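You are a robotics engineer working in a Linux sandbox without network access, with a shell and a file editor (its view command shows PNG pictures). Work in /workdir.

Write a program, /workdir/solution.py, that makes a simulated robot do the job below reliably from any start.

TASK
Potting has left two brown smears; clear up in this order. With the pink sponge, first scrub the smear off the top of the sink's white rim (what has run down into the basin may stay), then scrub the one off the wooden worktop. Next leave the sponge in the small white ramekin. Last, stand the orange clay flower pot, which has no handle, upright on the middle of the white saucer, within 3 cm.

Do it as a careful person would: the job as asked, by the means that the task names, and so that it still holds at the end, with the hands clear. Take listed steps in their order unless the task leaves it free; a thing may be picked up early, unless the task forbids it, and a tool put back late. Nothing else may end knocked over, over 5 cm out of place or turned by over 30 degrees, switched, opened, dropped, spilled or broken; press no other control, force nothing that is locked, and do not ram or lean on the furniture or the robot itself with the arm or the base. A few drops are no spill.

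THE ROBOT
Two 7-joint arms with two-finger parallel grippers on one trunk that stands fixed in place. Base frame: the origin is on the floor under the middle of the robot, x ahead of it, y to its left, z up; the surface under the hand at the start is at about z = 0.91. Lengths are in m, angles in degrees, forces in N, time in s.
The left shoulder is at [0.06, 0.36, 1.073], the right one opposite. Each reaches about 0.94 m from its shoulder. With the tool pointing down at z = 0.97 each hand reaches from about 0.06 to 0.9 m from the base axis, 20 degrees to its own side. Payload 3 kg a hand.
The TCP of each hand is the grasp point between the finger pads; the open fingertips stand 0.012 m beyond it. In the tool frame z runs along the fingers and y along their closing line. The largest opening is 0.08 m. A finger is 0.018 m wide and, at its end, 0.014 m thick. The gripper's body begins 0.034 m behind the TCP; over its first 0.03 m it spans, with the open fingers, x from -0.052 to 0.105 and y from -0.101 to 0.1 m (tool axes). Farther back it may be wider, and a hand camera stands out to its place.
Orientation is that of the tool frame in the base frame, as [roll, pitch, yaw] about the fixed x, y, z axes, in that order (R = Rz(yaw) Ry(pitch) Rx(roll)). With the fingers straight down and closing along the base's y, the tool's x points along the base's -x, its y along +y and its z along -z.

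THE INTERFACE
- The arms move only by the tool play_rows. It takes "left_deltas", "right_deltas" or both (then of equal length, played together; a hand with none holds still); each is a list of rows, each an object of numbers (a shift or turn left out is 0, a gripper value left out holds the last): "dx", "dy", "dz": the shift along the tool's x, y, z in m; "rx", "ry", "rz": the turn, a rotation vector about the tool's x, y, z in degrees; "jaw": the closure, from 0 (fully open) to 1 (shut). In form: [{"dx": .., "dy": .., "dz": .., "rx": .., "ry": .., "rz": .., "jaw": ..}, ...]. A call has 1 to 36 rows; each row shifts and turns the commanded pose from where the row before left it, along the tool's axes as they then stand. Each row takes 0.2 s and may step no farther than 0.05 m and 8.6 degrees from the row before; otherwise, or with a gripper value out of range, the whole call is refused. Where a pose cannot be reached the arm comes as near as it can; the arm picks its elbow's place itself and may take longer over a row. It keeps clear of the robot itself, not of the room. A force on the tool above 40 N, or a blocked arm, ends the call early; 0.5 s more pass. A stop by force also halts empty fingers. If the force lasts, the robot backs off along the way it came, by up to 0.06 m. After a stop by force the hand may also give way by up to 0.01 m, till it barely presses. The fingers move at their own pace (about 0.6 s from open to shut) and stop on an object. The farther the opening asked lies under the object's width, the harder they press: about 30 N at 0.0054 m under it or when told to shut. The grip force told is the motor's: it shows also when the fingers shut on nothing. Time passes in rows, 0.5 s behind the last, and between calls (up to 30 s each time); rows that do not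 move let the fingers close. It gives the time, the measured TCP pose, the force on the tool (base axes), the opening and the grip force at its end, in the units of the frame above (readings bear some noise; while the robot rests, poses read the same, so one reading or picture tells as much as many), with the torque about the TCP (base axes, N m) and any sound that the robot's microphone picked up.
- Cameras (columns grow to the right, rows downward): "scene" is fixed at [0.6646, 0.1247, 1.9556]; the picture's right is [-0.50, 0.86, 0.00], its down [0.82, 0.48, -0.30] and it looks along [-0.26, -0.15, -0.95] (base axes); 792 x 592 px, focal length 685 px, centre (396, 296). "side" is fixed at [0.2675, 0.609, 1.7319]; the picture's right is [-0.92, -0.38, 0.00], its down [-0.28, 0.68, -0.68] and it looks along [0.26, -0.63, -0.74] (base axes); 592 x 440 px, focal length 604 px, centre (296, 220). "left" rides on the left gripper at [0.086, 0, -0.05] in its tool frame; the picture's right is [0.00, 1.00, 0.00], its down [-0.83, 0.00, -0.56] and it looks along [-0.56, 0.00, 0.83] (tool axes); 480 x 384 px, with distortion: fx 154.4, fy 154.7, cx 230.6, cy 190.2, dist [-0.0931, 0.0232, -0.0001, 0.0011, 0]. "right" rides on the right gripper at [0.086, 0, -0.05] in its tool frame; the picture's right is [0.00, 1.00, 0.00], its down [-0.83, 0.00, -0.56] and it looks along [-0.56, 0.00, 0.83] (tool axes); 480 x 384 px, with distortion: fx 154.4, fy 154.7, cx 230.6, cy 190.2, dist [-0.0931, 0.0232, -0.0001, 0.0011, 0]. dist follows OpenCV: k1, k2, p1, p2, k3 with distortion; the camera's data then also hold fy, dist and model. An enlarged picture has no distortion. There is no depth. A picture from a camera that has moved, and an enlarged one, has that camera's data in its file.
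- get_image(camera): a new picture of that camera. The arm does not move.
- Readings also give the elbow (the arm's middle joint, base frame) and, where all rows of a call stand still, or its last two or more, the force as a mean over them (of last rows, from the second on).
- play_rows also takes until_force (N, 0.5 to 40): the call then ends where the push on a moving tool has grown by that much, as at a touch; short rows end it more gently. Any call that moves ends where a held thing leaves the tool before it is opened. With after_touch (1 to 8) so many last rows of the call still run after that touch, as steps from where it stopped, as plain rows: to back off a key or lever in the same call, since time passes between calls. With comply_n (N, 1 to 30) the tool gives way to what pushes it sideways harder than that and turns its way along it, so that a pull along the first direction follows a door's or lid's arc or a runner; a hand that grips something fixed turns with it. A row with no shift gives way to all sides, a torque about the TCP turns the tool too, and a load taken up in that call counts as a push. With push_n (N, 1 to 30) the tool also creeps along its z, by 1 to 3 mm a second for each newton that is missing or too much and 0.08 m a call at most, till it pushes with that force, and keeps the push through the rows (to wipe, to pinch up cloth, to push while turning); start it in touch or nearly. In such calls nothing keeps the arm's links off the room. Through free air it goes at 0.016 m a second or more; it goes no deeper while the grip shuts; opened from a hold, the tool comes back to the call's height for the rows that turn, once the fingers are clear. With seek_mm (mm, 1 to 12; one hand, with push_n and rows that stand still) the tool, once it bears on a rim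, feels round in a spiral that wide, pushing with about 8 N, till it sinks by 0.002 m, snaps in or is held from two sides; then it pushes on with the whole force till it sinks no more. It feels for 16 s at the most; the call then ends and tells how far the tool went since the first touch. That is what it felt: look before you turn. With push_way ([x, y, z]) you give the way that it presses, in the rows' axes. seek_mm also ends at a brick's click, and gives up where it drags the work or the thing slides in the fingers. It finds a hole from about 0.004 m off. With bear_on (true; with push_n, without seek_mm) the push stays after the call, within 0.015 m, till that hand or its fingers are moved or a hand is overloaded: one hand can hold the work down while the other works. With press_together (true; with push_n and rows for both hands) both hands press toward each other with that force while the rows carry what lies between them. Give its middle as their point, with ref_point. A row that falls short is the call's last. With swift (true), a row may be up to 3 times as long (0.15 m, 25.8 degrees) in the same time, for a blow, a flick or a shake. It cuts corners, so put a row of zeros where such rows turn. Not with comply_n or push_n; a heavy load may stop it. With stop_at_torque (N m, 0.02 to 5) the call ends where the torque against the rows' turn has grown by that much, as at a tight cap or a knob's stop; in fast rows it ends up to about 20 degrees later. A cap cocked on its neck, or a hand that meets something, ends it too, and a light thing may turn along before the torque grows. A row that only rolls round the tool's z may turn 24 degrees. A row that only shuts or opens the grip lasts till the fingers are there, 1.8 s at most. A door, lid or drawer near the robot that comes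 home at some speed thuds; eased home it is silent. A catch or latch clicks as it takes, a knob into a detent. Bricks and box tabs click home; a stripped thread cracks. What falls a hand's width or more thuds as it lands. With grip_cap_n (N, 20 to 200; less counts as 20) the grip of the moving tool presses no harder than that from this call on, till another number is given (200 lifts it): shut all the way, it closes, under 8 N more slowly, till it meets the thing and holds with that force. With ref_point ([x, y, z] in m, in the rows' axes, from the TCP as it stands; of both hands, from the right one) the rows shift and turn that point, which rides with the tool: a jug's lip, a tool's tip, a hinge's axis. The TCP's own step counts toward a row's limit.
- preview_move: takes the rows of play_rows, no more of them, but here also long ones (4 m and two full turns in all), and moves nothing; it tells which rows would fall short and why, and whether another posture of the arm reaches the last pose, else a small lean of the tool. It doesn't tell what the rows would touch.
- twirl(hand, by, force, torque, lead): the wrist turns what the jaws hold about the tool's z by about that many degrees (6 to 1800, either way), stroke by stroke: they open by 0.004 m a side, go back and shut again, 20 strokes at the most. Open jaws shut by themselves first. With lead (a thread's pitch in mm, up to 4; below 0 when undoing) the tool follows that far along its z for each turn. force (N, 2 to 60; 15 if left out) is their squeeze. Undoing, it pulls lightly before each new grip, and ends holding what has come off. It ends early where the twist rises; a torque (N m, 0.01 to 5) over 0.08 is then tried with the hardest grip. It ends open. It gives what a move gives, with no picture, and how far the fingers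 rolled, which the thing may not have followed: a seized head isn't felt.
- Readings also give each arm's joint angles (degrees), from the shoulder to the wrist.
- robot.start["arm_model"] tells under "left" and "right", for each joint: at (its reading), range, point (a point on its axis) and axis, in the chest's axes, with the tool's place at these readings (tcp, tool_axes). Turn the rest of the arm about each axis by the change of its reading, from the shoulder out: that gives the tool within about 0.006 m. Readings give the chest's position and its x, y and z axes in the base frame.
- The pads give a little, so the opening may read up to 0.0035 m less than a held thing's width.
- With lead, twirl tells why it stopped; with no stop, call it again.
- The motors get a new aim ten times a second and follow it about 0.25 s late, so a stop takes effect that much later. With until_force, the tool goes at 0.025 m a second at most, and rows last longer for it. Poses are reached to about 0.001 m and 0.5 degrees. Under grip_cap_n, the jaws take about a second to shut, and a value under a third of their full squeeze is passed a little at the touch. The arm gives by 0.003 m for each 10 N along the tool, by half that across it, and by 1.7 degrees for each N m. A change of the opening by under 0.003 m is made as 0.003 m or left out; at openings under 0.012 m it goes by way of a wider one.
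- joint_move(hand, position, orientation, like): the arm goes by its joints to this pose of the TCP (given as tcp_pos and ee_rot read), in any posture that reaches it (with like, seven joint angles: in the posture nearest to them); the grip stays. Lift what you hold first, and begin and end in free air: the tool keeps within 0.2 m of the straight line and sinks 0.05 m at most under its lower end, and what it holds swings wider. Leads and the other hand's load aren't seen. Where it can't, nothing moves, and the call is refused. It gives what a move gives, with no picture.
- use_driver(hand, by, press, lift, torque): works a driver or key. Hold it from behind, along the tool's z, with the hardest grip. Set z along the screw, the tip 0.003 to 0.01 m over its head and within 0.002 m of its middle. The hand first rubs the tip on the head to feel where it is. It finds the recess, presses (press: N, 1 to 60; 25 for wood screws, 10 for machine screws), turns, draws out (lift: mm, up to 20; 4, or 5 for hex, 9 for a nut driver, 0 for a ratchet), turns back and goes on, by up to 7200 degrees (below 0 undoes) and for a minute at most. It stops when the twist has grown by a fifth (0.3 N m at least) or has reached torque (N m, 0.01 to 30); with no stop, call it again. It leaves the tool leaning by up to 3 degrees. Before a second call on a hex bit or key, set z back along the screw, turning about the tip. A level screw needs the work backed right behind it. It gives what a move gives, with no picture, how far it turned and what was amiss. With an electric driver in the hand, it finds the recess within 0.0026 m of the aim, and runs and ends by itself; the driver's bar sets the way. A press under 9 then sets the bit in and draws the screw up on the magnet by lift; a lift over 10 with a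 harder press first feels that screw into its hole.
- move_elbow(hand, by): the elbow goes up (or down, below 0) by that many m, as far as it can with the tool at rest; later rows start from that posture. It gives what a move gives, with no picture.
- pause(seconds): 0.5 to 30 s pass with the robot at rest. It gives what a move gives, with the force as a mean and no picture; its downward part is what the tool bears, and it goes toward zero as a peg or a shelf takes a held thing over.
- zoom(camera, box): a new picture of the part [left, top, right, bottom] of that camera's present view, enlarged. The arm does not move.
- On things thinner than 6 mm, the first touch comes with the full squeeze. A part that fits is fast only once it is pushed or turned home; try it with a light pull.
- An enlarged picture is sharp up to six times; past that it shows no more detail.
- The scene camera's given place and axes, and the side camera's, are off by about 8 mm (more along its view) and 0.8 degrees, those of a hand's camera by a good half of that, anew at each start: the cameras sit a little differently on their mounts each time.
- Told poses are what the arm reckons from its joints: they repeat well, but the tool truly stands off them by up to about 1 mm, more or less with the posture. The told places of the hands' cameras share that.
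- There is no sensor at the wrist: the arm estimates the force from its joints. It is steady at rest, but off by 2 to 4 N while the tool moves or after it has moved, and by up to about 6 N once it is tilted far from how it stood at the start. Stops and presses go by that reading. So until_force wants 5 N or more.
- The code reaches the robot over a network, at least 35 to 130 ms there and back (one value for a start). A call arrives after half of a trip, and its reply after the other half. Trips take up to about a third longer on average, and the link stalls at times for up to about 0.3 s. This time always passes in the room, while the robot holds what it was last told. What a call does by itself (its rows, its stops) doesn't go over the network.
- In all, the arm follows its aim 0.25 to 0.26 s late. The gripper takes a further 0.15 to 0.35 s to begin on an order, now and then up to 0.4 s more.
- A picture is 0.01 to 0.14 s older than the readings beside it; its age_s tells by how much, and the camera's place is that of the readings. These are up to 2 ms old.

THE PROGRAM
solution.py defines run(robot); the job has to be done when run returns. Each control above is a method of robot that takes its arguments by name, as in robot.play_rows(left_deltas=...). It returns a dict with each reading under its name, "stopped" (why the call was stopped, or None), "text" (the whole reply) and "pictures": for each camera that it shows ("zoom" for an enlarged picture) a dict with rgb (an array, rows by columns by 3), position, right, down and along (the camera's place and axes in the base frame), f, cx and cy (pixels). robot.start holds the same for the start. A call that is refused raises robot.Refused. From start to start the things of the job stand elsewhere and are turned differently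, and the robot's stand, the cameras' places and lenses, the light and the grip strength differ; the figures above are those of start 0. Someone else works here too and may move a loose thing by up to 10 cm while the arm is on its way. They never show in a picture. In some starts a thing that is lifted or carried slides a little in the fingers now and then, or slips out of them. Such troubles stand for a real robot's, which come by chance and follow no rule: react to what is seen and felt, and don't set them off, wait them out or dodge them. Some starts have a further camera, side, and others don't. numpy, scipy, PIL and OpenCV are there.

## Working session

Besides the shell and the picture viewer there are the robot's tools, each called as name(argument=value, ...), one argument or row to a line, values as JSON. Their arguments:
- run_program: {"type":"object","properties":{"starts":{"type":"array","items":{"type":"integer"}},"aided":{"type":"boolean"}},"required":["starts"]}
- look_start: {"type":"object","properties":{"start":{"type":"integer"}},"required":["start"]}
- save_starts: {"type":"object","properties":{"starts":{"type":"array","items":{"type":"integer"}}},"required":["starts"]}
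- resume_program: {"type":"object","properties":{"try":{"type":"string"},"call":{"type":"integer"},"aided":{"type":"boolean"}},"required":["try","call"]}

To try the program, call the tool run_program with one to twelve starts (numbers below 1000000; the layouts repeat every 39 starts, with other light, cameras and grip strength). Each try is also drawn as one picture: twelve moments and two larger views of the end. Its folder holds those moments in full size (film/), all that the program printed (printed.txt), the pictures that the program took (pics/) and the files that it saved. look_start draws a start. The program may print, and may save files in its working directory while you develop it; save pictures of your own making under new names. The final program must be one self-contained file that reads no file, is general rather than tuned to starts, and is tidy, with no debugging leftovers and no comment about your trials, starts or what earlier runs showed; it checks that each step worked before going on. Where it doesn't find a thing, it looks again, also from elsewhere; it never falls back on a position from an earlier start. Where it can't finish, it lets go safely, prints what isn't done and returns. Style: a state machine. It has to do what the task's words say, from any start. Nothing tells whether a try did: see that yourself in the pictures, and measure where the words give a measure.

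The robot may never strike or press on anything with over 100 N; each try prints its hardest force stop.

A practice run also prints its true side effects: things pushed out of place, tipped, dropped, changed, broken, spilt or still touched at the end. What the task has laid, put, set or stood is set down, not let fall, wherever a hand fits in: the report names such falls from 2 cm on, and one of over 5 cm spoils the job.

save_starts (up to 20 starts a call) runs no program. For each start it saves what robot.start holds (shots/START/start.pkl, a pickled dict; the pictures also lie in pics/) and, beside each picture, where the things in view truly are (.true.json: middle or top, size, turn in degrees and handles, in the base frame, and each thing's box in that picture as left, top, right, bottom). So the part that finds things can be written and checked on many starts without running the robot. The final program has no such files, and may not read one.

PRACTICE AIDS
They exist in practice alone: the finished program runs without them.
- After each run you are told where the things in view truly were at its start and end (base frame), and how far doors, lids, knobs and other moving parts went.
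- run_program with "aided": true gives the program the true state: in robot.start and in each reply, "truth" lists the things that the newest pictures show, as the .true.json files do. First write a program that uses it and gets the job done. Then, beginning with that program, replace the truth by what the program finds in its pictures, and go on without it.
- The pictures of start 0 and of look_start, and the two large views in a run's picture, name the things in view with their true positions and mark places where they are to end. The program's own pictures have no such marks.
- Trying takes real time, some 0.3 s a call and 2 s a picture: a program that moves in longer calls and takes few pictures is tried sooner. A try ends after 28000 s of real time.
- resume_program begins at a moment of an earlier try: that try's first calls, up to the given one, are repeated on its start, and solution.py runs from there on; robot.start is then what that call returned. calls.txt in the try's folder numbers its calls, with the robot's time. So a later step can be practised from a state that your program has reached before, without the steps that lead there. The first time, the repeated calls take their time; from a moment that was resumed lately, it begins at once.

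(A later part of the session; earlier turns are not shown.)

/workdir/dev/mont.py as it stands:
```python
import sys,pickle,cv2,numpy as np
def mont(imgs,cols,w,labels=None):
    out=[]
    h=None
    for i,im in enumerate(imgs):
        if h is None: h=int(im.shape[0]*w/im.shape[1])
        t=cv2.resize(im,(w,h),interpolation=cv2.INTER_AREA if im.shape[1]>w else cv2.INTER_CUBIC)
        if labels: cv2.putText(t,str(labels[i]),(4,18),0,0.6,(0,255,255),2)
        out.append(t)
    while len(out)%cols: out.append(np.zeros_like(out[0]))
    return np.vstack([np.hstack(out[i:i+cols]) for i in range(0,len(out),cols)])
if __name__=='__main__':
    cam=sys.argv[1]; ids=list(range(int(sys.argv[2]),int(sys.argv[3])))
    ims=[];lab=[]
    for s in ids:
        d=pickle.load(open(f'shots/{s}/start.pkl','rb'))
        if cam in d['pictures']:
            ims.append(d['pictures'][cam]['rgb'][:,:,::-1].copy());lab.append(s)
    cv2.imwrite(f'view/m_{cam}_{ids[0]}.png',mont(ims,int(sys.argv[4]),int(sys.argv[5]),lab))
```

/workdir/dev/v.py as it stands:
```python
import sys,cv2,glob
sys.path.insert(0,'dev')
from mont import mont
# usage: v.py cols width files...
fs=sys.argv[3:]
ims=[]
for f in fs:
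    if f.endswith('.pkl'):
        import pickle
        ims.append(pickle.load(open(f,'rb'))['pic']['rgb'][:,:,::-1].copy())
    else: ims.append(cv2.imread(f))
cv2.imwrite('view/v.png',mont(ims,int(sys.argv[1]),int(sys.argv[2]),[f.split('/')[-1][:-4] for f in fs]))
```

```bash
cd /workdir && cut -c1-230 runs/011_start0/log.txt | head -150
```

```text
   0.0 CLEAR_THE_WAY
   3.0 SURVEY
       pic 1 [0.4, -0.22, 1.209, -0.1, 0.1] op 0.08 gf 0.1 F [-0.1 -0.5  0.5] elb [-0.05 -0.38  1.38]  sponge[0.43, 0.03, 0.923] amekin[0.533, -0.02, 0.933] er pot[0.53, -0.12, 0.95] saucer[0.765, -0.041, 0.92]
       pic 2 [0.62, -0.08, 1.21, -0.1, -0.1] op 0.08 gf 0.0 F [0.  0.6 2. ] elb [ 0.2  -0.3   1.36] 
       pic 3 [0.64, -0.04, 1.19, -90.1, 0.1] op 0.08 gf 0.0 F [-0.2 -0.5  1.2] elb [ 0.22 -0.27  1.34] 
       pic 4 [0.48, -0.101, 1.189, -89.7, -0.1] op 0.08 gf 0.1 F [-0.2  0.4  1.1] elb [ 0.01 -0.13  1.3 ] 
       pic 5 [0.379, -0.0, 1.191, -89.8, -0.0] op 0.08 gf 0.0 F [ 0.5 -0.3  1.4] elb [-0.06 -0.13  1.27] 
       pic 6 [0.38, 0.0, 1.19, -0.201, -0.2] op 0.08 gf 0.0 F [0.2 1.  0.6] elb [-0.05 -0.2   1.34] 
         sight saucer ([0.7655, -0.041], 'err', [0.5, 0.0])
         sight flower pot ([0.53, -0.1193], 'err', [-0.0, 0.7])
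         sight ramekin ([0.5329, -0.0192], 'err', [-0.1, 0.8])
         sponge ([0.4301, 0.0306, 0.9225], 89.8, np.float64(0.025), 1.49)
         dbg rim_smear arr(476, 23) med|.|=0.002 max=0.359
  18.8 TAKE_SPONGE
       pic 7 [0.463, -0.026, 1.04, -60.101, 0.3] op 0.08 gf 0.1 F [0.7 0.3 1.1] elb [-0.   -0.12  1.29] 
         sight saucer ([0.77, -0.0417], 'err', [5.0, -0.7])
         sight flower pot ([0.5308, -0.1205], 'err', [0.8, -0.5])
         sight ramekin ([0.5339, -0.0198], 'err', [0.9, 0.2])
         sponge ([0.4304, 0.0309, 0.9225], 89.8, np.float64(0.025), 0.28)
         sponge ([0.4304, 0.0309, 0.9225], 89.8, np.float64(0.025), 0.28)
       pic 8 [0.43, 0.031, 0.967, -90.199, 0.3] op 0.058 gf 0.1 F [-0.7  0.3  0.6] elb [-0.03 -0.1   1.24] 
         dbg take_sponge arr(48,) med|.|=0.636 max=2.544
       pic 9 [0.431, 0.031, 0.936, -90.2, -0.1] op 0.058 gf 0.0 F [-0.2  1.5  1.8] elb [-0.02 -0.09  1.23] 
         dbg take_sponge arr(48,) med|.|=0.768 max=2.271
         STOP stopped in row 3 (right hand): the held thing left the tool; the commanded pose is now the measured one [  0.4309   0.0315   0.9377 -90.1997   0.1   ] [-0.9  2.2  2.5] 0.0255 5.1
       pic 10 [0.43, 0.032, 0.951, -90.2, 0.1] op 0.0253 gf 4.4 F [ 0.4 -0.4  1.5] elb [-0.02 -0.09  1.24]  sponge[0.43, 0.03, 0.934]
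  39.7 SCRUB_RIM
       pic 11 [0.381, 0.114, 0.973, -89.8, -0.1] op 0.0253 gf 4.8 F [0.5 0.7 1.1] elb [-0.04 -0.1   1.23]  sponge[0.381, 0.113, 0.956]
         dbg check_load 0.9774891774891775
         STOP stopped in row 3 (right hand): the held thing left the tool; the commanded pose is now the measured one [  0.3798   0.1159   0.955  -89.8993   0.2   ] [-0.6 -0.7  3.1] 0.0255 5.7
  46.4   setback: stopped in row 3 (right hand): the held thing left the tool; the commanded pose is now the measured one
  46.4 RECOVER
       pic 12 [0.38, 0.116, 0.955, -89.899, 0.2] op 0.0255 gf 5.7 F [-0.6 -0.7  3.1] elb [-0.05 -0.09  1.23]  sponge[0.38, 0.114, 0.942]
         dbg check_load 0.8190242057488654
  46.4 SCRUB_RIM
       pic 13 [0.38, 0.115, 0.97, -89.899, 0.2] op 0.0253 gf 4.6 F [ 0.  -0.4  1. ] elb [-0.05 -0.1   1.24]  sponge[0.38, 0.113, 0.953]
         dbg check_load 0.981774788457366
         STOP stopped in row 4 (right hand): the held thing left the tool; the commanded pose is now the measured one [  0.3477   0.1144   0.9526 -90.2     -0.1   ] [1.5 0.4 3.8] 0.0255 5.9
  52.5   setback: stopped in row 4 (right hand): the held thing left the tool; the commanded pose is now the measured one
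  52.5 RECOVER
       pic 14 [0.348, 0.114, 0.953, -90.2, -0.1] op 0.0255 gf 5.9 F [1.5 0.4 3.8] elb [-0.07 -0.11  1.23]  sponge[0.348, 0.113, 0.942]
         dbg check_load 0.7457687511134865
  52.5 LAY_SPONGE_DOWN
         STOP stopped in row 2 (right hand): the held thing left the tool; the commanded pose is now the measured one [  0.3473   0.1139   0.9709 -90.2     -0.2   ] [-0.5 -0.9  0.4] 0.0253 4.6
  53.2   setback: stopped in row 2 (right hand): the held thing left the tool; the commanded pose is now the measured one
  53.2 RECOVER
       pic 15 [0.347, 0.114, 0.971, -90.2, -0.2] op 0.0253 gf 4.6 F [-0.5 -0.9  0.4] elb [-0.07 -0.11  1.24]  sponge[0.347, 0.112, 0.955]
         dbg check_load 0.95526482380249
  53.2 LAY_SPONGE_DOWN
       pic 16 [0.346, 0.025, 0.953, -90.1, -0.2] op 0.0253 gf 4.7 F [ 0.5 -0.3  1.1] elb [-0.1  -0.13  1.25]  sponge[0.345, 0.023, 0.936]
         dbg check_load 0.9769446240034475
  61.1 TAKE_SPONGE
       pic 17 [0.346, -0.041, 1.039, -90.1, -0.2] op 0.0622 gf 0.0 F [-0.5  0.6  0.4] elb [-0.12 -0.16  1.26]  sponge[0.346, 0.024, 0.923]
         sight ramekin ([0.5347, -0.0203], 'err', [1.7, -0.3])
         sponge ([0.3464, 0.0247, 0.9225], 90.0, np.float64(0.025), 0.25)
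         sponge ([0.3464, 0.0247, 0.9225], 90.0, np.float64(0.025), 0.25)
       pic 18 [0.347, 0.025, 0.966, -90.2, -0.1] op 0.0583 gf 0.0 F [ 0.4 -0.4  1.2] elb [-0.1  -0.13  1.24] 
         dbg take_sponge arr(48,) med|.|=0.515 max=2.183
       pic 19 [0.346, 0.025, 0.936, -90.0, 0.2] op 0.0583 gf 0.0 F [-0.2  0.9  0.5] elb [-0.1  -0.12  1.24] 
         dbg take_sponge arr(46,) med|.|=0.564 max=1.964
         STOP stopped in row 3 (right hand): the held thing left the tool; the commanded pose is now the measured one [  0.3466   0.0254   0.9366 -89.9997   0.2   ] [0.  0.8 3. ] 0.0235 6.3
       pic 20 [0.346, 0.025, 0.951, -90.0, 0.2] op 0.0232 gf 5.5 F [ 0.6  0.6 -0.6] elb [-0.1  -0.13  1.24]  sponge[0.346, 0.023, 0.934]
  74.2 SCRUB_RIM
       pic 21 [0.381, 0.115, 0.973, -90.0, 0.0] op 0.0232 gf 5.5 F [0.7 0.4 1.4] elb [-0.04 -0.1   1.23]  sponge[0.38, 0.114, 0.956]
         dbg check_load 0.9675353356890459
       pic 22 [0.381, 0.05, 0.985, -90.101, 0.3] op 0.0232 gf 5.5 F [0.3 0.9 1.4] elb [-0.06 -0.12  1.25]  sponge[0.381, 0.048, 0.969]
         dbg check_load 0.9668727915194346
         dbg rim_smear arr(134, 23) med|.|=0.010 max=0.024
  98.9 SCRUB_WORKTOP
       pic 23 [0.341, -0.064, 0.953, -90.0, 0.0] op 0.0232 gf 5.6 F [0.1 1.4 1.6] elb [-0.12 -0.15  1.25]  sponge[0.341, -0.066, 0.936]
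         dbg check_load 0.9714727996461743
       pic 24 [0.374, -0.137, 0.981, -59.9, -0.0] op 0.0232 gf 5.0 F [0.8 0.9 1.5] elb [-0.09 -0.17  1.29]  sponge[0.374, -0.138, 0.964]
         dbg check_load 0.9626436781609196
         dbg worktop_rest arr(138, 148) med|.|=0.011 max=0.059
 127.9 LEAVE_SPONGE
       pic 25 [0.533, -0.02, 1.027, -75.144, 8.1] op 0.0232 gf 5.0 F [0.4 0.2 1.4] elb [ 0.06 -0.1   1.27]  sponge[0.535, -0.023, 1.01]
         dbg check_load 0.9771177117711771
         sight saucer ([0.7698, -0.0427], 'err', [4.8, -1.7])
         sight ramekin ([0.5338, -0.0201], 'err', [0.8, -0.1])
         sight ramekin ([0.5338, -0.0201], 'err', [0.8, -0.1])
       pic 26 [0.534, -0.02, 0.999, -75.127, 7.7] op 0.0232 gf 5.8 F [-0.2 -0.5  1.7] elb [ 0.06 -0.09  1.26]  sponge[0.534, -0.023, 0.982]
         dbg check_load 0.9610784953250706
         sight ramekin ([0.5337, -0.02], 'err', [0.7, -0.0])
         sight ramekin ([0.5337, -0.02], 'err', [0.7, -0.0])
       pic 27 [0.534, -0.02, 0.988, -75.16, 7.6] op 0.0232 gf 5.2 F [ 0.  -0.4  2. ] elb [ 0.06 -0.09  1.26]  sponge[0.535, -0.023, 0.971]
         dbg check_load 0.9533190578158458
         sight ramekin ([0.6919, -0.0054], 'err', [158.9, 14.6])
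 137.8   the ramekin has moved
         sight ramekin ([0.5338, -0.0204], 'err', [0.8, -0.4])
       pic 28 [0.534, -0.02, 0.969, -75.127, 7.8] op 0.0232 gf 5.8 F [-0.4  0.7  2.1] elb [ 0.06 -0.09  1.25]  sponge[0.535, -0.024, 0.956]
         dbg check_load 0.6666037735849056
         sight ramekin ([0.6894, -0.0057], 'err', [156.4, 14.3])
 140.1   the ramekin has moved
         sight ramekin ([0.6895, -0.0057], 'err', [156.5, 14.3])
 140.1 LAY_SPONGE_DOWN
       pic 29 [0.536, -0.003, 0.981, -75.227, 7.8] op 0.0235 gf 6.0 F [-0.3 -1.2  3. ] elb [ 0.07 -0.09  1.25]  sponge[0.536, -0.006, 0.966]
         dbg check_load 0.7996752587781611
 163.4 TAKE_SPONGE
       pic 30 [0.568, -0.06, 1.04, -59.9, 0.2] op 0.0382 gf 0.1 F [0.3 0.7 0.1] elb [ 0.1  -0.13  1.3 ]  sponge[0.569, -0.06, 1.027] amekin[0.568, -0.061, 1.022] tilt 6 er pot[0.531, -0.123, 0.95]
         sight saucer ([0.7683, -0.0417], 'err', [3.3, -0.7])
         sight flower pot ([0.5298, -0.1232], 'err', [-1.2, -0.2])
         sight ramekin None
         sponge None
       pic 31 [0.602, -0.003, 1.08, 0.3, 0.0] op 0.0382 gf 0.1 F [-0.2 -0.3 -0.3] elb [ 0.15 -0.15  1.31]  sponge[0.602, -0.002, 1.067] amekin[0.603, -0.003, 1.063] tilt 7
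         sight saucer None
         sight flower pot ([0.5313, -0.1224], 'err', [0.3, 0.6])
         sight ramekin None
         sponge None
       pic 32 [0.57, 0.142, 1.12, -60.4, -0.1] op 0.0435 gf 0.0 F [-0.9  0.3 -0.3] elb [ 0.17 -0.11  1.25]  sponge[0.57, 0.142, 1.107] amekin[0.57, 0.141, 1.102] tilt 5
         sight saucer None
         sight flower pot None
         sight ramekin None
         sponge None
       pic 33 [0.602, -0.002, 1.2, 0.201, 0.1] op 0.045 gf 0.1 F [ 0.4  0.1 -0.3] elb [ 0.16 -0.17  1.32]  sponge[0.603, -0.002, 1.187] amekin[0.603, -0.002, 1.182] tilt 5
         sight saucer None
         sight flower pot ([0.5306, -0.1221], 'err', [-0.4, 0.9])
         sight ramekin None
         sponge None
       pic 34 [0.536, 0.134, 1.199, -90.1, 0.4] op 0.0455 gf 0.1 F [ 0.9  1.2 -0.5] elb [ 0.16 -0.12  1.27]  sponge[0.536, 0.133, 1.186] amekin[0.535, 0.133, 1.181] tilt 4
         sight saucer ([0.7645, -0.0406], 'err', [-0.5, 0.4])
         sight flower pot None
         sight ramekin None
         sponge None
 179.3   setback: the sponge was not found
 179.3 RECOVER
 180.7 TAKE_SPONGE
       pic 35 [0.568, -0.06, 1.04, -60.3, -0.2] op 0.0457 gf 0.1 F [-2.2  0.4  0.7] elb [ 0.1  -0.14  1.31]  sponge[0.569, -0.06, 1.026] amekin[0.568, -0.061, 1.021] tilt 5
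         sight saucer ([0.7679, -0.0417], 'err', [2.9, -0.7])
         sight flower pot ([0.5303, -0.1232], 'err', [-0.7, -0.2])
         sight ramekin None
         sponge None
       pic 36 [0.602, -0.002, 1.08, -0.001, 0.1] op 0.0457 gf 0.1 F [-0.7  0.5 -0.1] elb [ 0.15 -0.16  1.31]  sponge[0.602, -0.002, 1.067] amekin[0.603, -0.002, 1.062] tilt 4
         sight saucer None
         sight flower pot ([0.5311, -0.1227], 'err', [0.1, 0.3])
         sight ramekin None
         sponge None
       pic 37 [0.569, 0.142, 1.12, -60.101, -0.3] op 0.0457 gf 0.2 F [-1.4  0.1  0.7] elb [ 0.17 -0.11  1.26]  sponge[0.569, 0.143, 1.107] amekin[0.569, 0.142, 1.102] tilt 5
         sight saucer None
         sight flower pot None
         sight ramekin None
         sponge None
       pic 38 [0.602, -0.002, 1.201, 0.3, -0.0] op 0.0457 gf 0.1 F [ 0.6  0.7 -0.7] elb [ 0.16 -0.18  1.32]  sponge[0.602, -0.001, 1.187] amekin[0.603, -0.002, 1.182] tilt 4
         sight saucer None
         sight flower pot ([0.5306, -0.1227], 'err', [-0.4, 0.3])
         sight ramekin None
         sponge None
       pic 39 [0.536, 0.134, 1.2, -90.2, 0.2] op 0.0457 gf 0.0 F [ 0.6  0.7 -0.5] elb [ 0.16 -0.12  1.27]  sponge[0.536, 0.134, 1.186] amekin[0.536, 0.133, 1.181] tilt 4
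         sight saucer ([0.7652, -0.0407], 'err', [0.2, 0.3])
         sight flower pot None
         sight ramekin None
```

View /workdir/runs/011_start0/film.png

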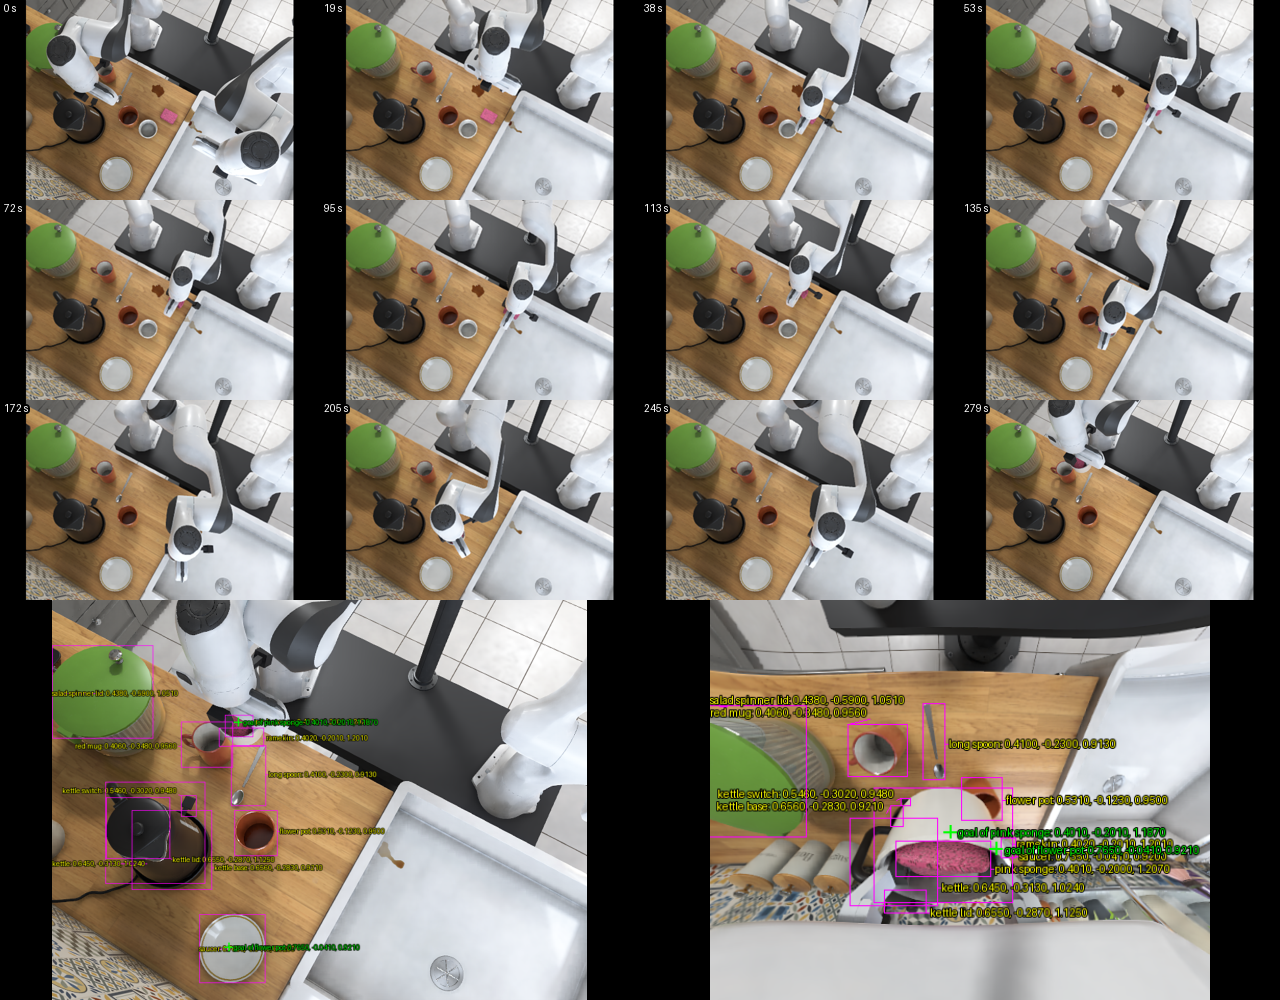

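```bash
cd /workdir && f(){ grep -v "sight saucer\|sight flower\|sponge (\[\|dbg take_sponge" $1 | sed 's/ F \[[^]]*\]//; s/ elb \[[^]]*\]//; s/; the commanded pose is now the measured one//' | cut -c1-200; }; f runs/011_start5/log.txt | sed -n 8,75p; echo; f runs/011_start20/log.txt | sed -n 10,45p
```

```text
       pic 6 [0.381, 0.0, 1.191, 0.3, -0.2] op 0.08 gf 0.1 
         sight ramekin ([0.5075, -0.0106], 'err', [0.5, 0.4])
         dbg rim_smear arr(479, 23) med|.|=0.005 max=0.377
  19.5 TAKE_SPONGE
       pic 7 [0.447, -0.02, 1.04, -0.3, -0.0] op 0.08 gf 0.2 
         sight ramekin ([0.5083, -0.01], 'err', [1.3, 1.0])
       pic 8 [0.38, -0.019, 0.966, -90.3, -0.1] op 0.058 gf 0.1  amekin[0.558, -0.027, 0.933]
       pic 9 [0.38, -0.019, 0.935, -90.2, -0.1] op 0.058 gf 0.1 
       pic 10 [0.38, -0.02, 0.949, -90.2, -0.1] op 0.0253 gf 5.3  sponge[0.38, -0.02, 0.933]
  41.1 SCRUB_RIM
       pic 11 [0.331, 0.064, 0.972, -90.199, 0.3] op 0.0253 gf 4.7  sponge[0.33, 0.063, 0.956]
         dbg check_load 0.9816036098576884
       pic 12 [0.33, -0.001, 0.986, -90.099, -0.1] op 0.0253 gf 5.3  sponge[0.33, -0.002, 0.969]
         dbg check_load 0.9807892004153687
         dbg rim_smear arr(136, 23) med|.|=0.011 max=0.030
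  65.5 SCRUB_WORKTOP
       pic 13 [0.283, -0.12, 0.951, -45.2, 0.1] op 0.0253 gf 4.7  sponge[0.284, -0.121, 0.935]
         dbg check_load 0.9825741890959282
       pic 14 [0.29, -0.196, 0.981, -90.0, 0.0] op 0.0253 gf 4.8  sponge[0.29, -0.196, 0.964]
         dbg check_load 0.9745982374287195
         dbg worktop_rest arr(138, 144) med|.|=0.010 max=0.096
  96.7 LEAVE_SPONGE
       pic 15 [0.508, -0.011, 0.999, -75.0, -0.0] op 0.0253 gf 4.3  sponge[0.508, -0.011, 0.983]
         dbg check_load 0.9699741156169112
         sight ramekin ([0.5598, -0.0269], 'err', [1.8, 0.1])
 103.5   the ramekin has moved
         sight ramekin ([0.5598, -0.0269], 'err', [1.8, 0.1])
 103.5 LEAVE_SPONGE
       pic 16 [0.56, -0.026, 0.999, -74.899, -0.1] op 0.0253 gf 4.6  sponge[0.56, -0.027, 0.983]
         dbg check_load 0.9705983493810179
         sight ramekin ([0.5597, -0.027], 'err', [1.7, 0.0])
         sight ramekin ([0.5597, -0.027], 'err', [1.7, 0.0])
       pic 17 [0.56, -0.027, 0.999, -74.901, -0.3] op 0.0253 gf 4.6 
         dbg check_load 0.9702442380460956
         sight ramekin ([0.5594, -0.027], 'err', [1.4, 0.0])
         sight ramekin ([0.5594, -0.027], 'err', [1.4, 0.0])
       pic 18 [0.559, -0.026, 0.987, -74.901, -0.3] op 0.0253 gf 4.4  sponge[0.56, -0.027, 0.971]
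         dbg check_load 0.9530563998649105
         sight ramekin ([0.5597, -0.0274], 'err', [1.7, -0.4])
         sight ramekin ([0.5597, -0.0274], 'err', [1.7, -0.4])
       pic 19 [0.56, -0.027, 0.969, -74.901, -0.3] op 0.0253 gf 5.2  sponge[0.56, -0.028, 0.957]
         dbg check_load 0.7553111345487419
         sight ramekin ([0.5597, -0.0272], 'err', [1.7, -0.2])
         sight ramekin ([0.5597, -0.0272], 'err', [1.7, -0.2])
 117.4 PRESS_SPONGE_IN
       pic 20 [0.56, -0.028, 0.994, -74.899, -0.5] op 0.0123 gf 0.1  sponge[0.56, -0.032, 0.948]
         sight ramekin ([0.5604, -0.0273], 'err', [1.4, -0.3])
         sight ramekin ([0.5604, -0.0273], 'err', [1.4, -0.3])
         STOP stopped in row 5 (right hand): the force on the tool passed its limit at 46 N (the readings are from after the stop) [  0.5585  -0.0171   0.9673 -74.9068  -1.3   ] [-3.2 -2.1  5.2] 0.012
 130.0   setback: stopped in row 5 (right hand): the force on the tool passed its limit at 46 N (the readings are from after the stop)
 130.0 RECOVER
 131.1 TAKE_SPONGE
       pic 21 [0.593, -0.084, 1.04, -60.102, -0.5] op 0.0123 gf 0.1  sponge[0.562, -0.051, 0.948] amekin[0.561, -0.046, 0.933]
         sight ramekin ([0.563, -0.0459], 'err', [2.0, 0.1])
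 133.1   the ramekin has moved
       pic 22 [0.626, -0.04, 1.079, 0.3, 0.0] op 0.0123 gf 0.1 
         sight ramekin ([0.5621, -0.0452], 'err', [1.1, 0.8])
       pic 23 [0.559, -0.042, 1.043, -77.499, 0.2] op 0.0473 gf 0.0 
         sight ramekin ([0.5627, -0.0462], 'err', [1.7, -0.2])
       pic 24 [0.559, -0.044, 1.013, -78.001, 0.3] op 0.0473 gf 0.0 
         sight ramekin ([0.5629, -0.046], 'err', [1.9, -0.0])
       pic 25 [0.559, -0.044, 1.027, -78.0, 0.2] op 0.0192 gf 0.0 
         sight ramekin ([0.5629, -0.0464], 'err', [1.9, -0.4])
 147.9   setback: the fingers did not get the sponge
 147.9 RECOVER
 149.2 TAKE_SPONGE
       pic 26 [0.591, -0.1, 1.04, -59.9, -0.2] op 0.0192 gf 0.0 
         sight ramekin ([0.5629, -0.0458], 'err', [1.9, 0.2])

         dbg rim_smear arr(479, 23) med|.|=0.005 max=0.364
  18.6 TAKE_SPONGE
       pic 7 [0.447, -0.071, 1.04, -0.3, 0.1] op 0.0799 gf 0.1 
         sight ramekin ([0.4667, -0.0639], 'err', [0.7, 1.1])
       pic 8 [0.373, -0.069, 0.966, 0.3, 14.8] op 0.0799 gf 0.1 
       pic 9 [0.373, -0.069, 0.936, 0.274, 14.8] op 0.0799 gf 0.2 
         STOP stopped in row 3 (right hand): the held thing left the tool [ 0.3732 -0.0693  0.9364  0.2    14.8   ] [-1.7  0.7  2.5] 0.0494 3.7
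       pic 10 [0.373, -0.069, 0.95, 0.274, 14.9] op 0.0492 gf 2.0  sponge[0.38, -0.069, 0.931]
  37.4 LAY_SPONGE_DOWN
       pic 11 [0.352, -0.074, 0.953, 0.2, 14.9] op 0.0492 gf 2.7  sponge[0.36, -0.074, 0.933]
         dbg check_load 0.9572391767210788
  43.9 TAKE_SPONGE
       pic 12 [0.419, -0.074, 1.04, -0.1, 0.3] op 0.0799 gf 0.1  sponge[0.359, -0.075, 0.923]
         sight ramekin ([0.4669, -0.0641], 'err', [0.9, 0.9])
       pic 13 [0.359, -0.073, 0.966, -90.2, 0.1] op 0.0578 gf 0.0 
         sight ramekin ([0.4702, -0.0673], 'err', [4.2, -2.3])
       pic 14 [0.358, -0.074, 0.936, -90.799, -0.3] op 0.0578 gf 0.0 
         STOP stopped in row 4 (right hand): the held thing left the tool [  0.3584  -0.0737   0.9369 -90.5998  -0.1   ] [-1.  -0.1  2.8] 0.024 6.2
       pic 15 [0.358, -0.074, 0.951, -90.6, -0.1] op 0.024 gf 5.2  sponge[0.358, -0.074, 0.934]
  61.5 SCRUB_RIM
       pic 16 [0.331, 0.014, 0.973, -90.1, 0.0] op 0.0238 gf 5.4  sponge[0.331, 0.014, 0.956]
         dbg check_load 0.9704684317718941
         STOP stopped in row 3 (right hand): the held thing left the tool [  0.3113   0.0152   0.9668 -90.701    0.3   ] [-0.9  1.  -0.2] 0.024 5.3
  83.0   setback: stopped in row 3 (right hand): the held thing left the tool
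  83.0 RECOVER
       pic 17 [0.311, 0.015, 0.967, -90.701, 0.3] op 0.024 gf 5.3  sponge[0.311, 0.014, 0.951]
         dbg check_load 0.9733603102343619
  83.0 SCRUB_RIM
       pic 18 [0.331, 0.015, 0.971, -90.2, 0.1] op 0.0238 gf 5.6  sponge[0.331, 0.014, 0.954]
         dbg check_load 0.972236416283427
         STOP stopped in row 3 (right hand): the held thing left the tool [  0.3109   0.0155   0.9673 -90.6986  -0.4   ] [-1.1  0.5 -0.7] 0.024 5.6
 103.4   setback: stopped in row 3 (right hand): the held thing left the tool
 103.4 RECOVER
       pic 19 [0.311, 0.016, 0.967, -90.699, -0.4] op 0.024 gf 5.6  sponge[0.311, 0.015, 0.951]
         dbg check_load 0.9713080168776371
 103.4 SCRUB_RIM
```

```bash
cd /workdir && f(){ grep -v "sight saucer\|sight flower\|sponge (\[\|dbg take_sponge" $1 | sed 's/ F \[[^]]*\]//; s/ elb \[[^]]*\]//; s/; the commanded pose is now the measured one//' | cut -c1-200; }; f runs/011_start34/log.txt | sed -n 10,50p; python3 dev/v.py 4 400 runs/011_start0/v0{11,12,14,22,25,26,27,28}.pkl
```

```text
         dbg rim_smear arr(479, 23) med|.|=0.009 max=0.419
  18.4 TAKE_SPONGE
       pic 7 [0.539, -0.055, 1.04, -30.2, -0.0] op 0.0801 gf 0.0 
         sight ramekin None
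       pic 8 [0.481, -0.019, 0.967, -90.7, -0.1] op 0.058 gf 0.1 
       pic 9 [0.48, -0.018, 0.936, -90.1, -0.1] op 0.058 gf 0.1 
       pic 10 [0.48, -0.019, 0.95, -90.198, -0.5] op 0.0246 gf 4.6  sponge[0.48, -0.02, 0.933]
  38.5 SCRUB_RIM
       pic 11 [0.431, 0.064, 0.972, -90.201, 0.3] op 0.0246 gf 4.5  sponge[0.431, 0.063, 0.955]
         dbg check_load 0.9744531641342461
       pic 12 [0.431, -0.0, 0.985, -90.1, 0.0] op 0.0246 gf 4.6  sponge[0.431, -0.002, 0.968]
         dbg check_load 0.9733021858835308
         dbg rim_smear arr(136, 23) med|.|=0.012 max=0.038
  62.9 SCRUB_WORKTOP
       pic 13 [0.383, -0.117, 0.952, -60.4, -0.1] op 0.0246 gf 4.4  sponge[0.384, -0.119, 0.935]
         dbg check_load 0.9796293204207714
       pic 14 [0.422, -0.188, 0.98, -60.2, 0.3] op 0.0246 gf 4.6  sponge[0.423, -0.19, 0.962]
         dbg check_load 0.9736577181208054
         dbg worktop_rest arr(135, 144) med|.|=0.014 max=0.093
  92.0 LEAVE_SPONGE
       pic 15 [0.654, 0.003, 0.998, -75.2, -0.2] op 0.0246 gf 4.4  sponge[0.654, 0.001, 0.981]
         dbg check_load 0.9730314632928251
         sight ramekin ([0.6552, 0.0034], 'err', [1.2, -0.6])
         sight ramekin ([0.6552, 0.0034], 'err', [1.2, -0.6])
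       pic 16 [0.655, 0.002, 0.999, -75.201, -0.3] op 0.0246 gf 4.2 
         dbg check_load 0.9714190761050183
         sight ramekin ([0.655, 0.0034], 'err', [1.0, -0.6])
         sight ramekin ([0.655, 0.0034], 'err', [1.0, -0.6])
       pic 17 [0.655, 0.004, 0.988, -75.199, -0.4] op 0.0246 gf 4.9  sponge[0.655, 0.002, 0.97]
         dbg check_load 0.9580545128121429
         sight ramekin ([0.655, 0.0033], 'err', [1.0, -0.7])
         sight ramekin ([0.655, 0.0033], 'err', [1.0, -0.7])
       pic 18 [0.655, 0.003, 0.969, -75.199, -0.4] op 0.0249 gf 4.9  sponge[0.656, 0.001, 0.956]
         dbg check_load 0.6806121016425664
         sight ramekin ([0.7815, -0.0059], 'err', [126.5, -8.9])
 105.5   the ramekin has moved
         sight ramekin ([0.7815, -0.0059], 'err', [126.5, -8.9])
 105.5 LAY_SPONGE_DOWN
       pic 19 [0.655, -0.026, 0.952, -75.202, -0.6] op 0.0249 gf 4.7  sponge[0.656, -0.029, 0.94] amekin[0.656, -0.027, 0.933]
         dbg check_load 0.32678479712378017
 127.4 TAKE_SPONGE
```

View /workdir/view/v.png

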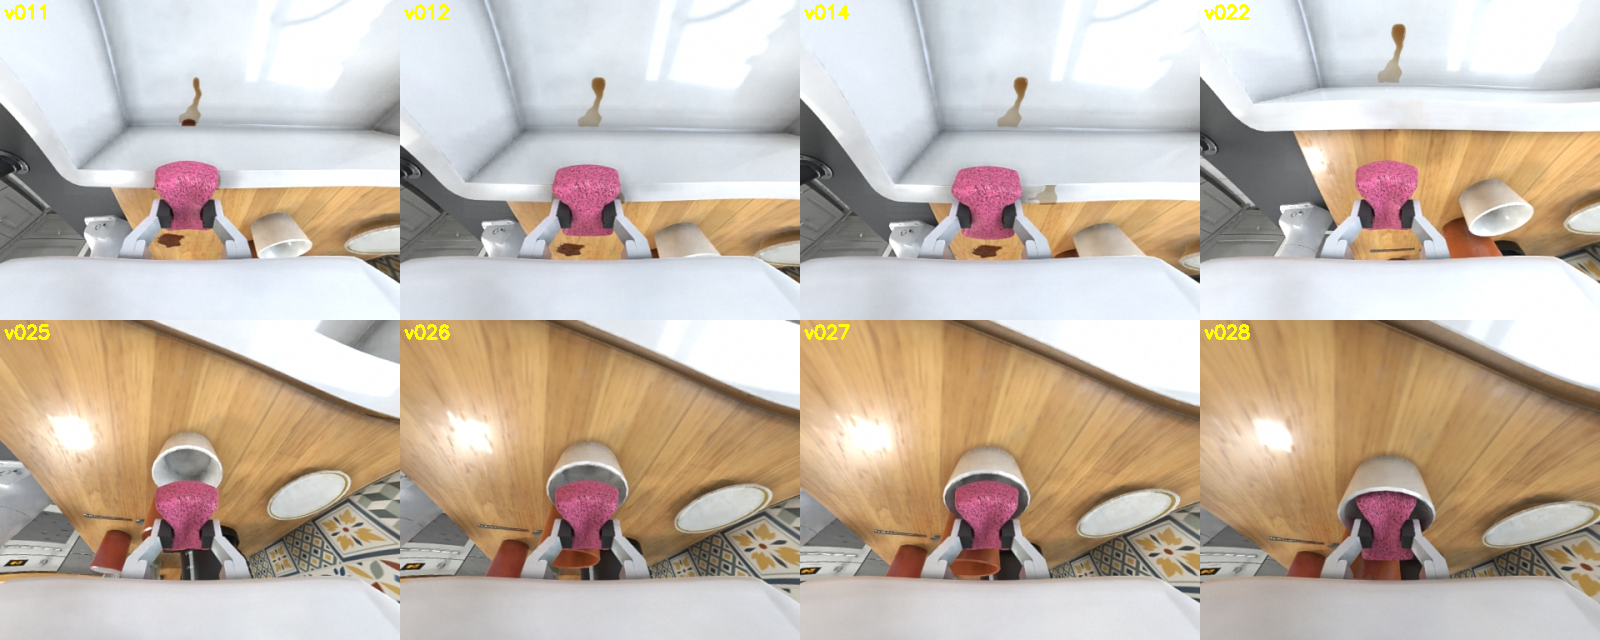

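```bash
cd /workdir && python3 dev/v.py 4 400 runs/011_start5/v0{19,20,21,22}.pkl; cat runs/011_start5/calls.txt | sed -n 66,84p | cut -c1-220
```

```text
66 123.5 s play_rows
67 124.6 s play_rows
68 125.8 s play_rows
69 127.2 s play_rows
70 128.6 s play_rows
71 130.0 s play_rows
72 131.1 s play_rows
73 133.1 s play_rows
74 133.2 s get_image
75 135.9 s play_rows
76 136.0 s get_image
77 137.8 s play_rows
78 140.8 s play_rows
79 141.7 s play_rows
80 142.5 s play_rows
81 142.6 s get_image
82 143.8 s play_rows
83 145.0 s play_rows
84 145.1 s get_image
```

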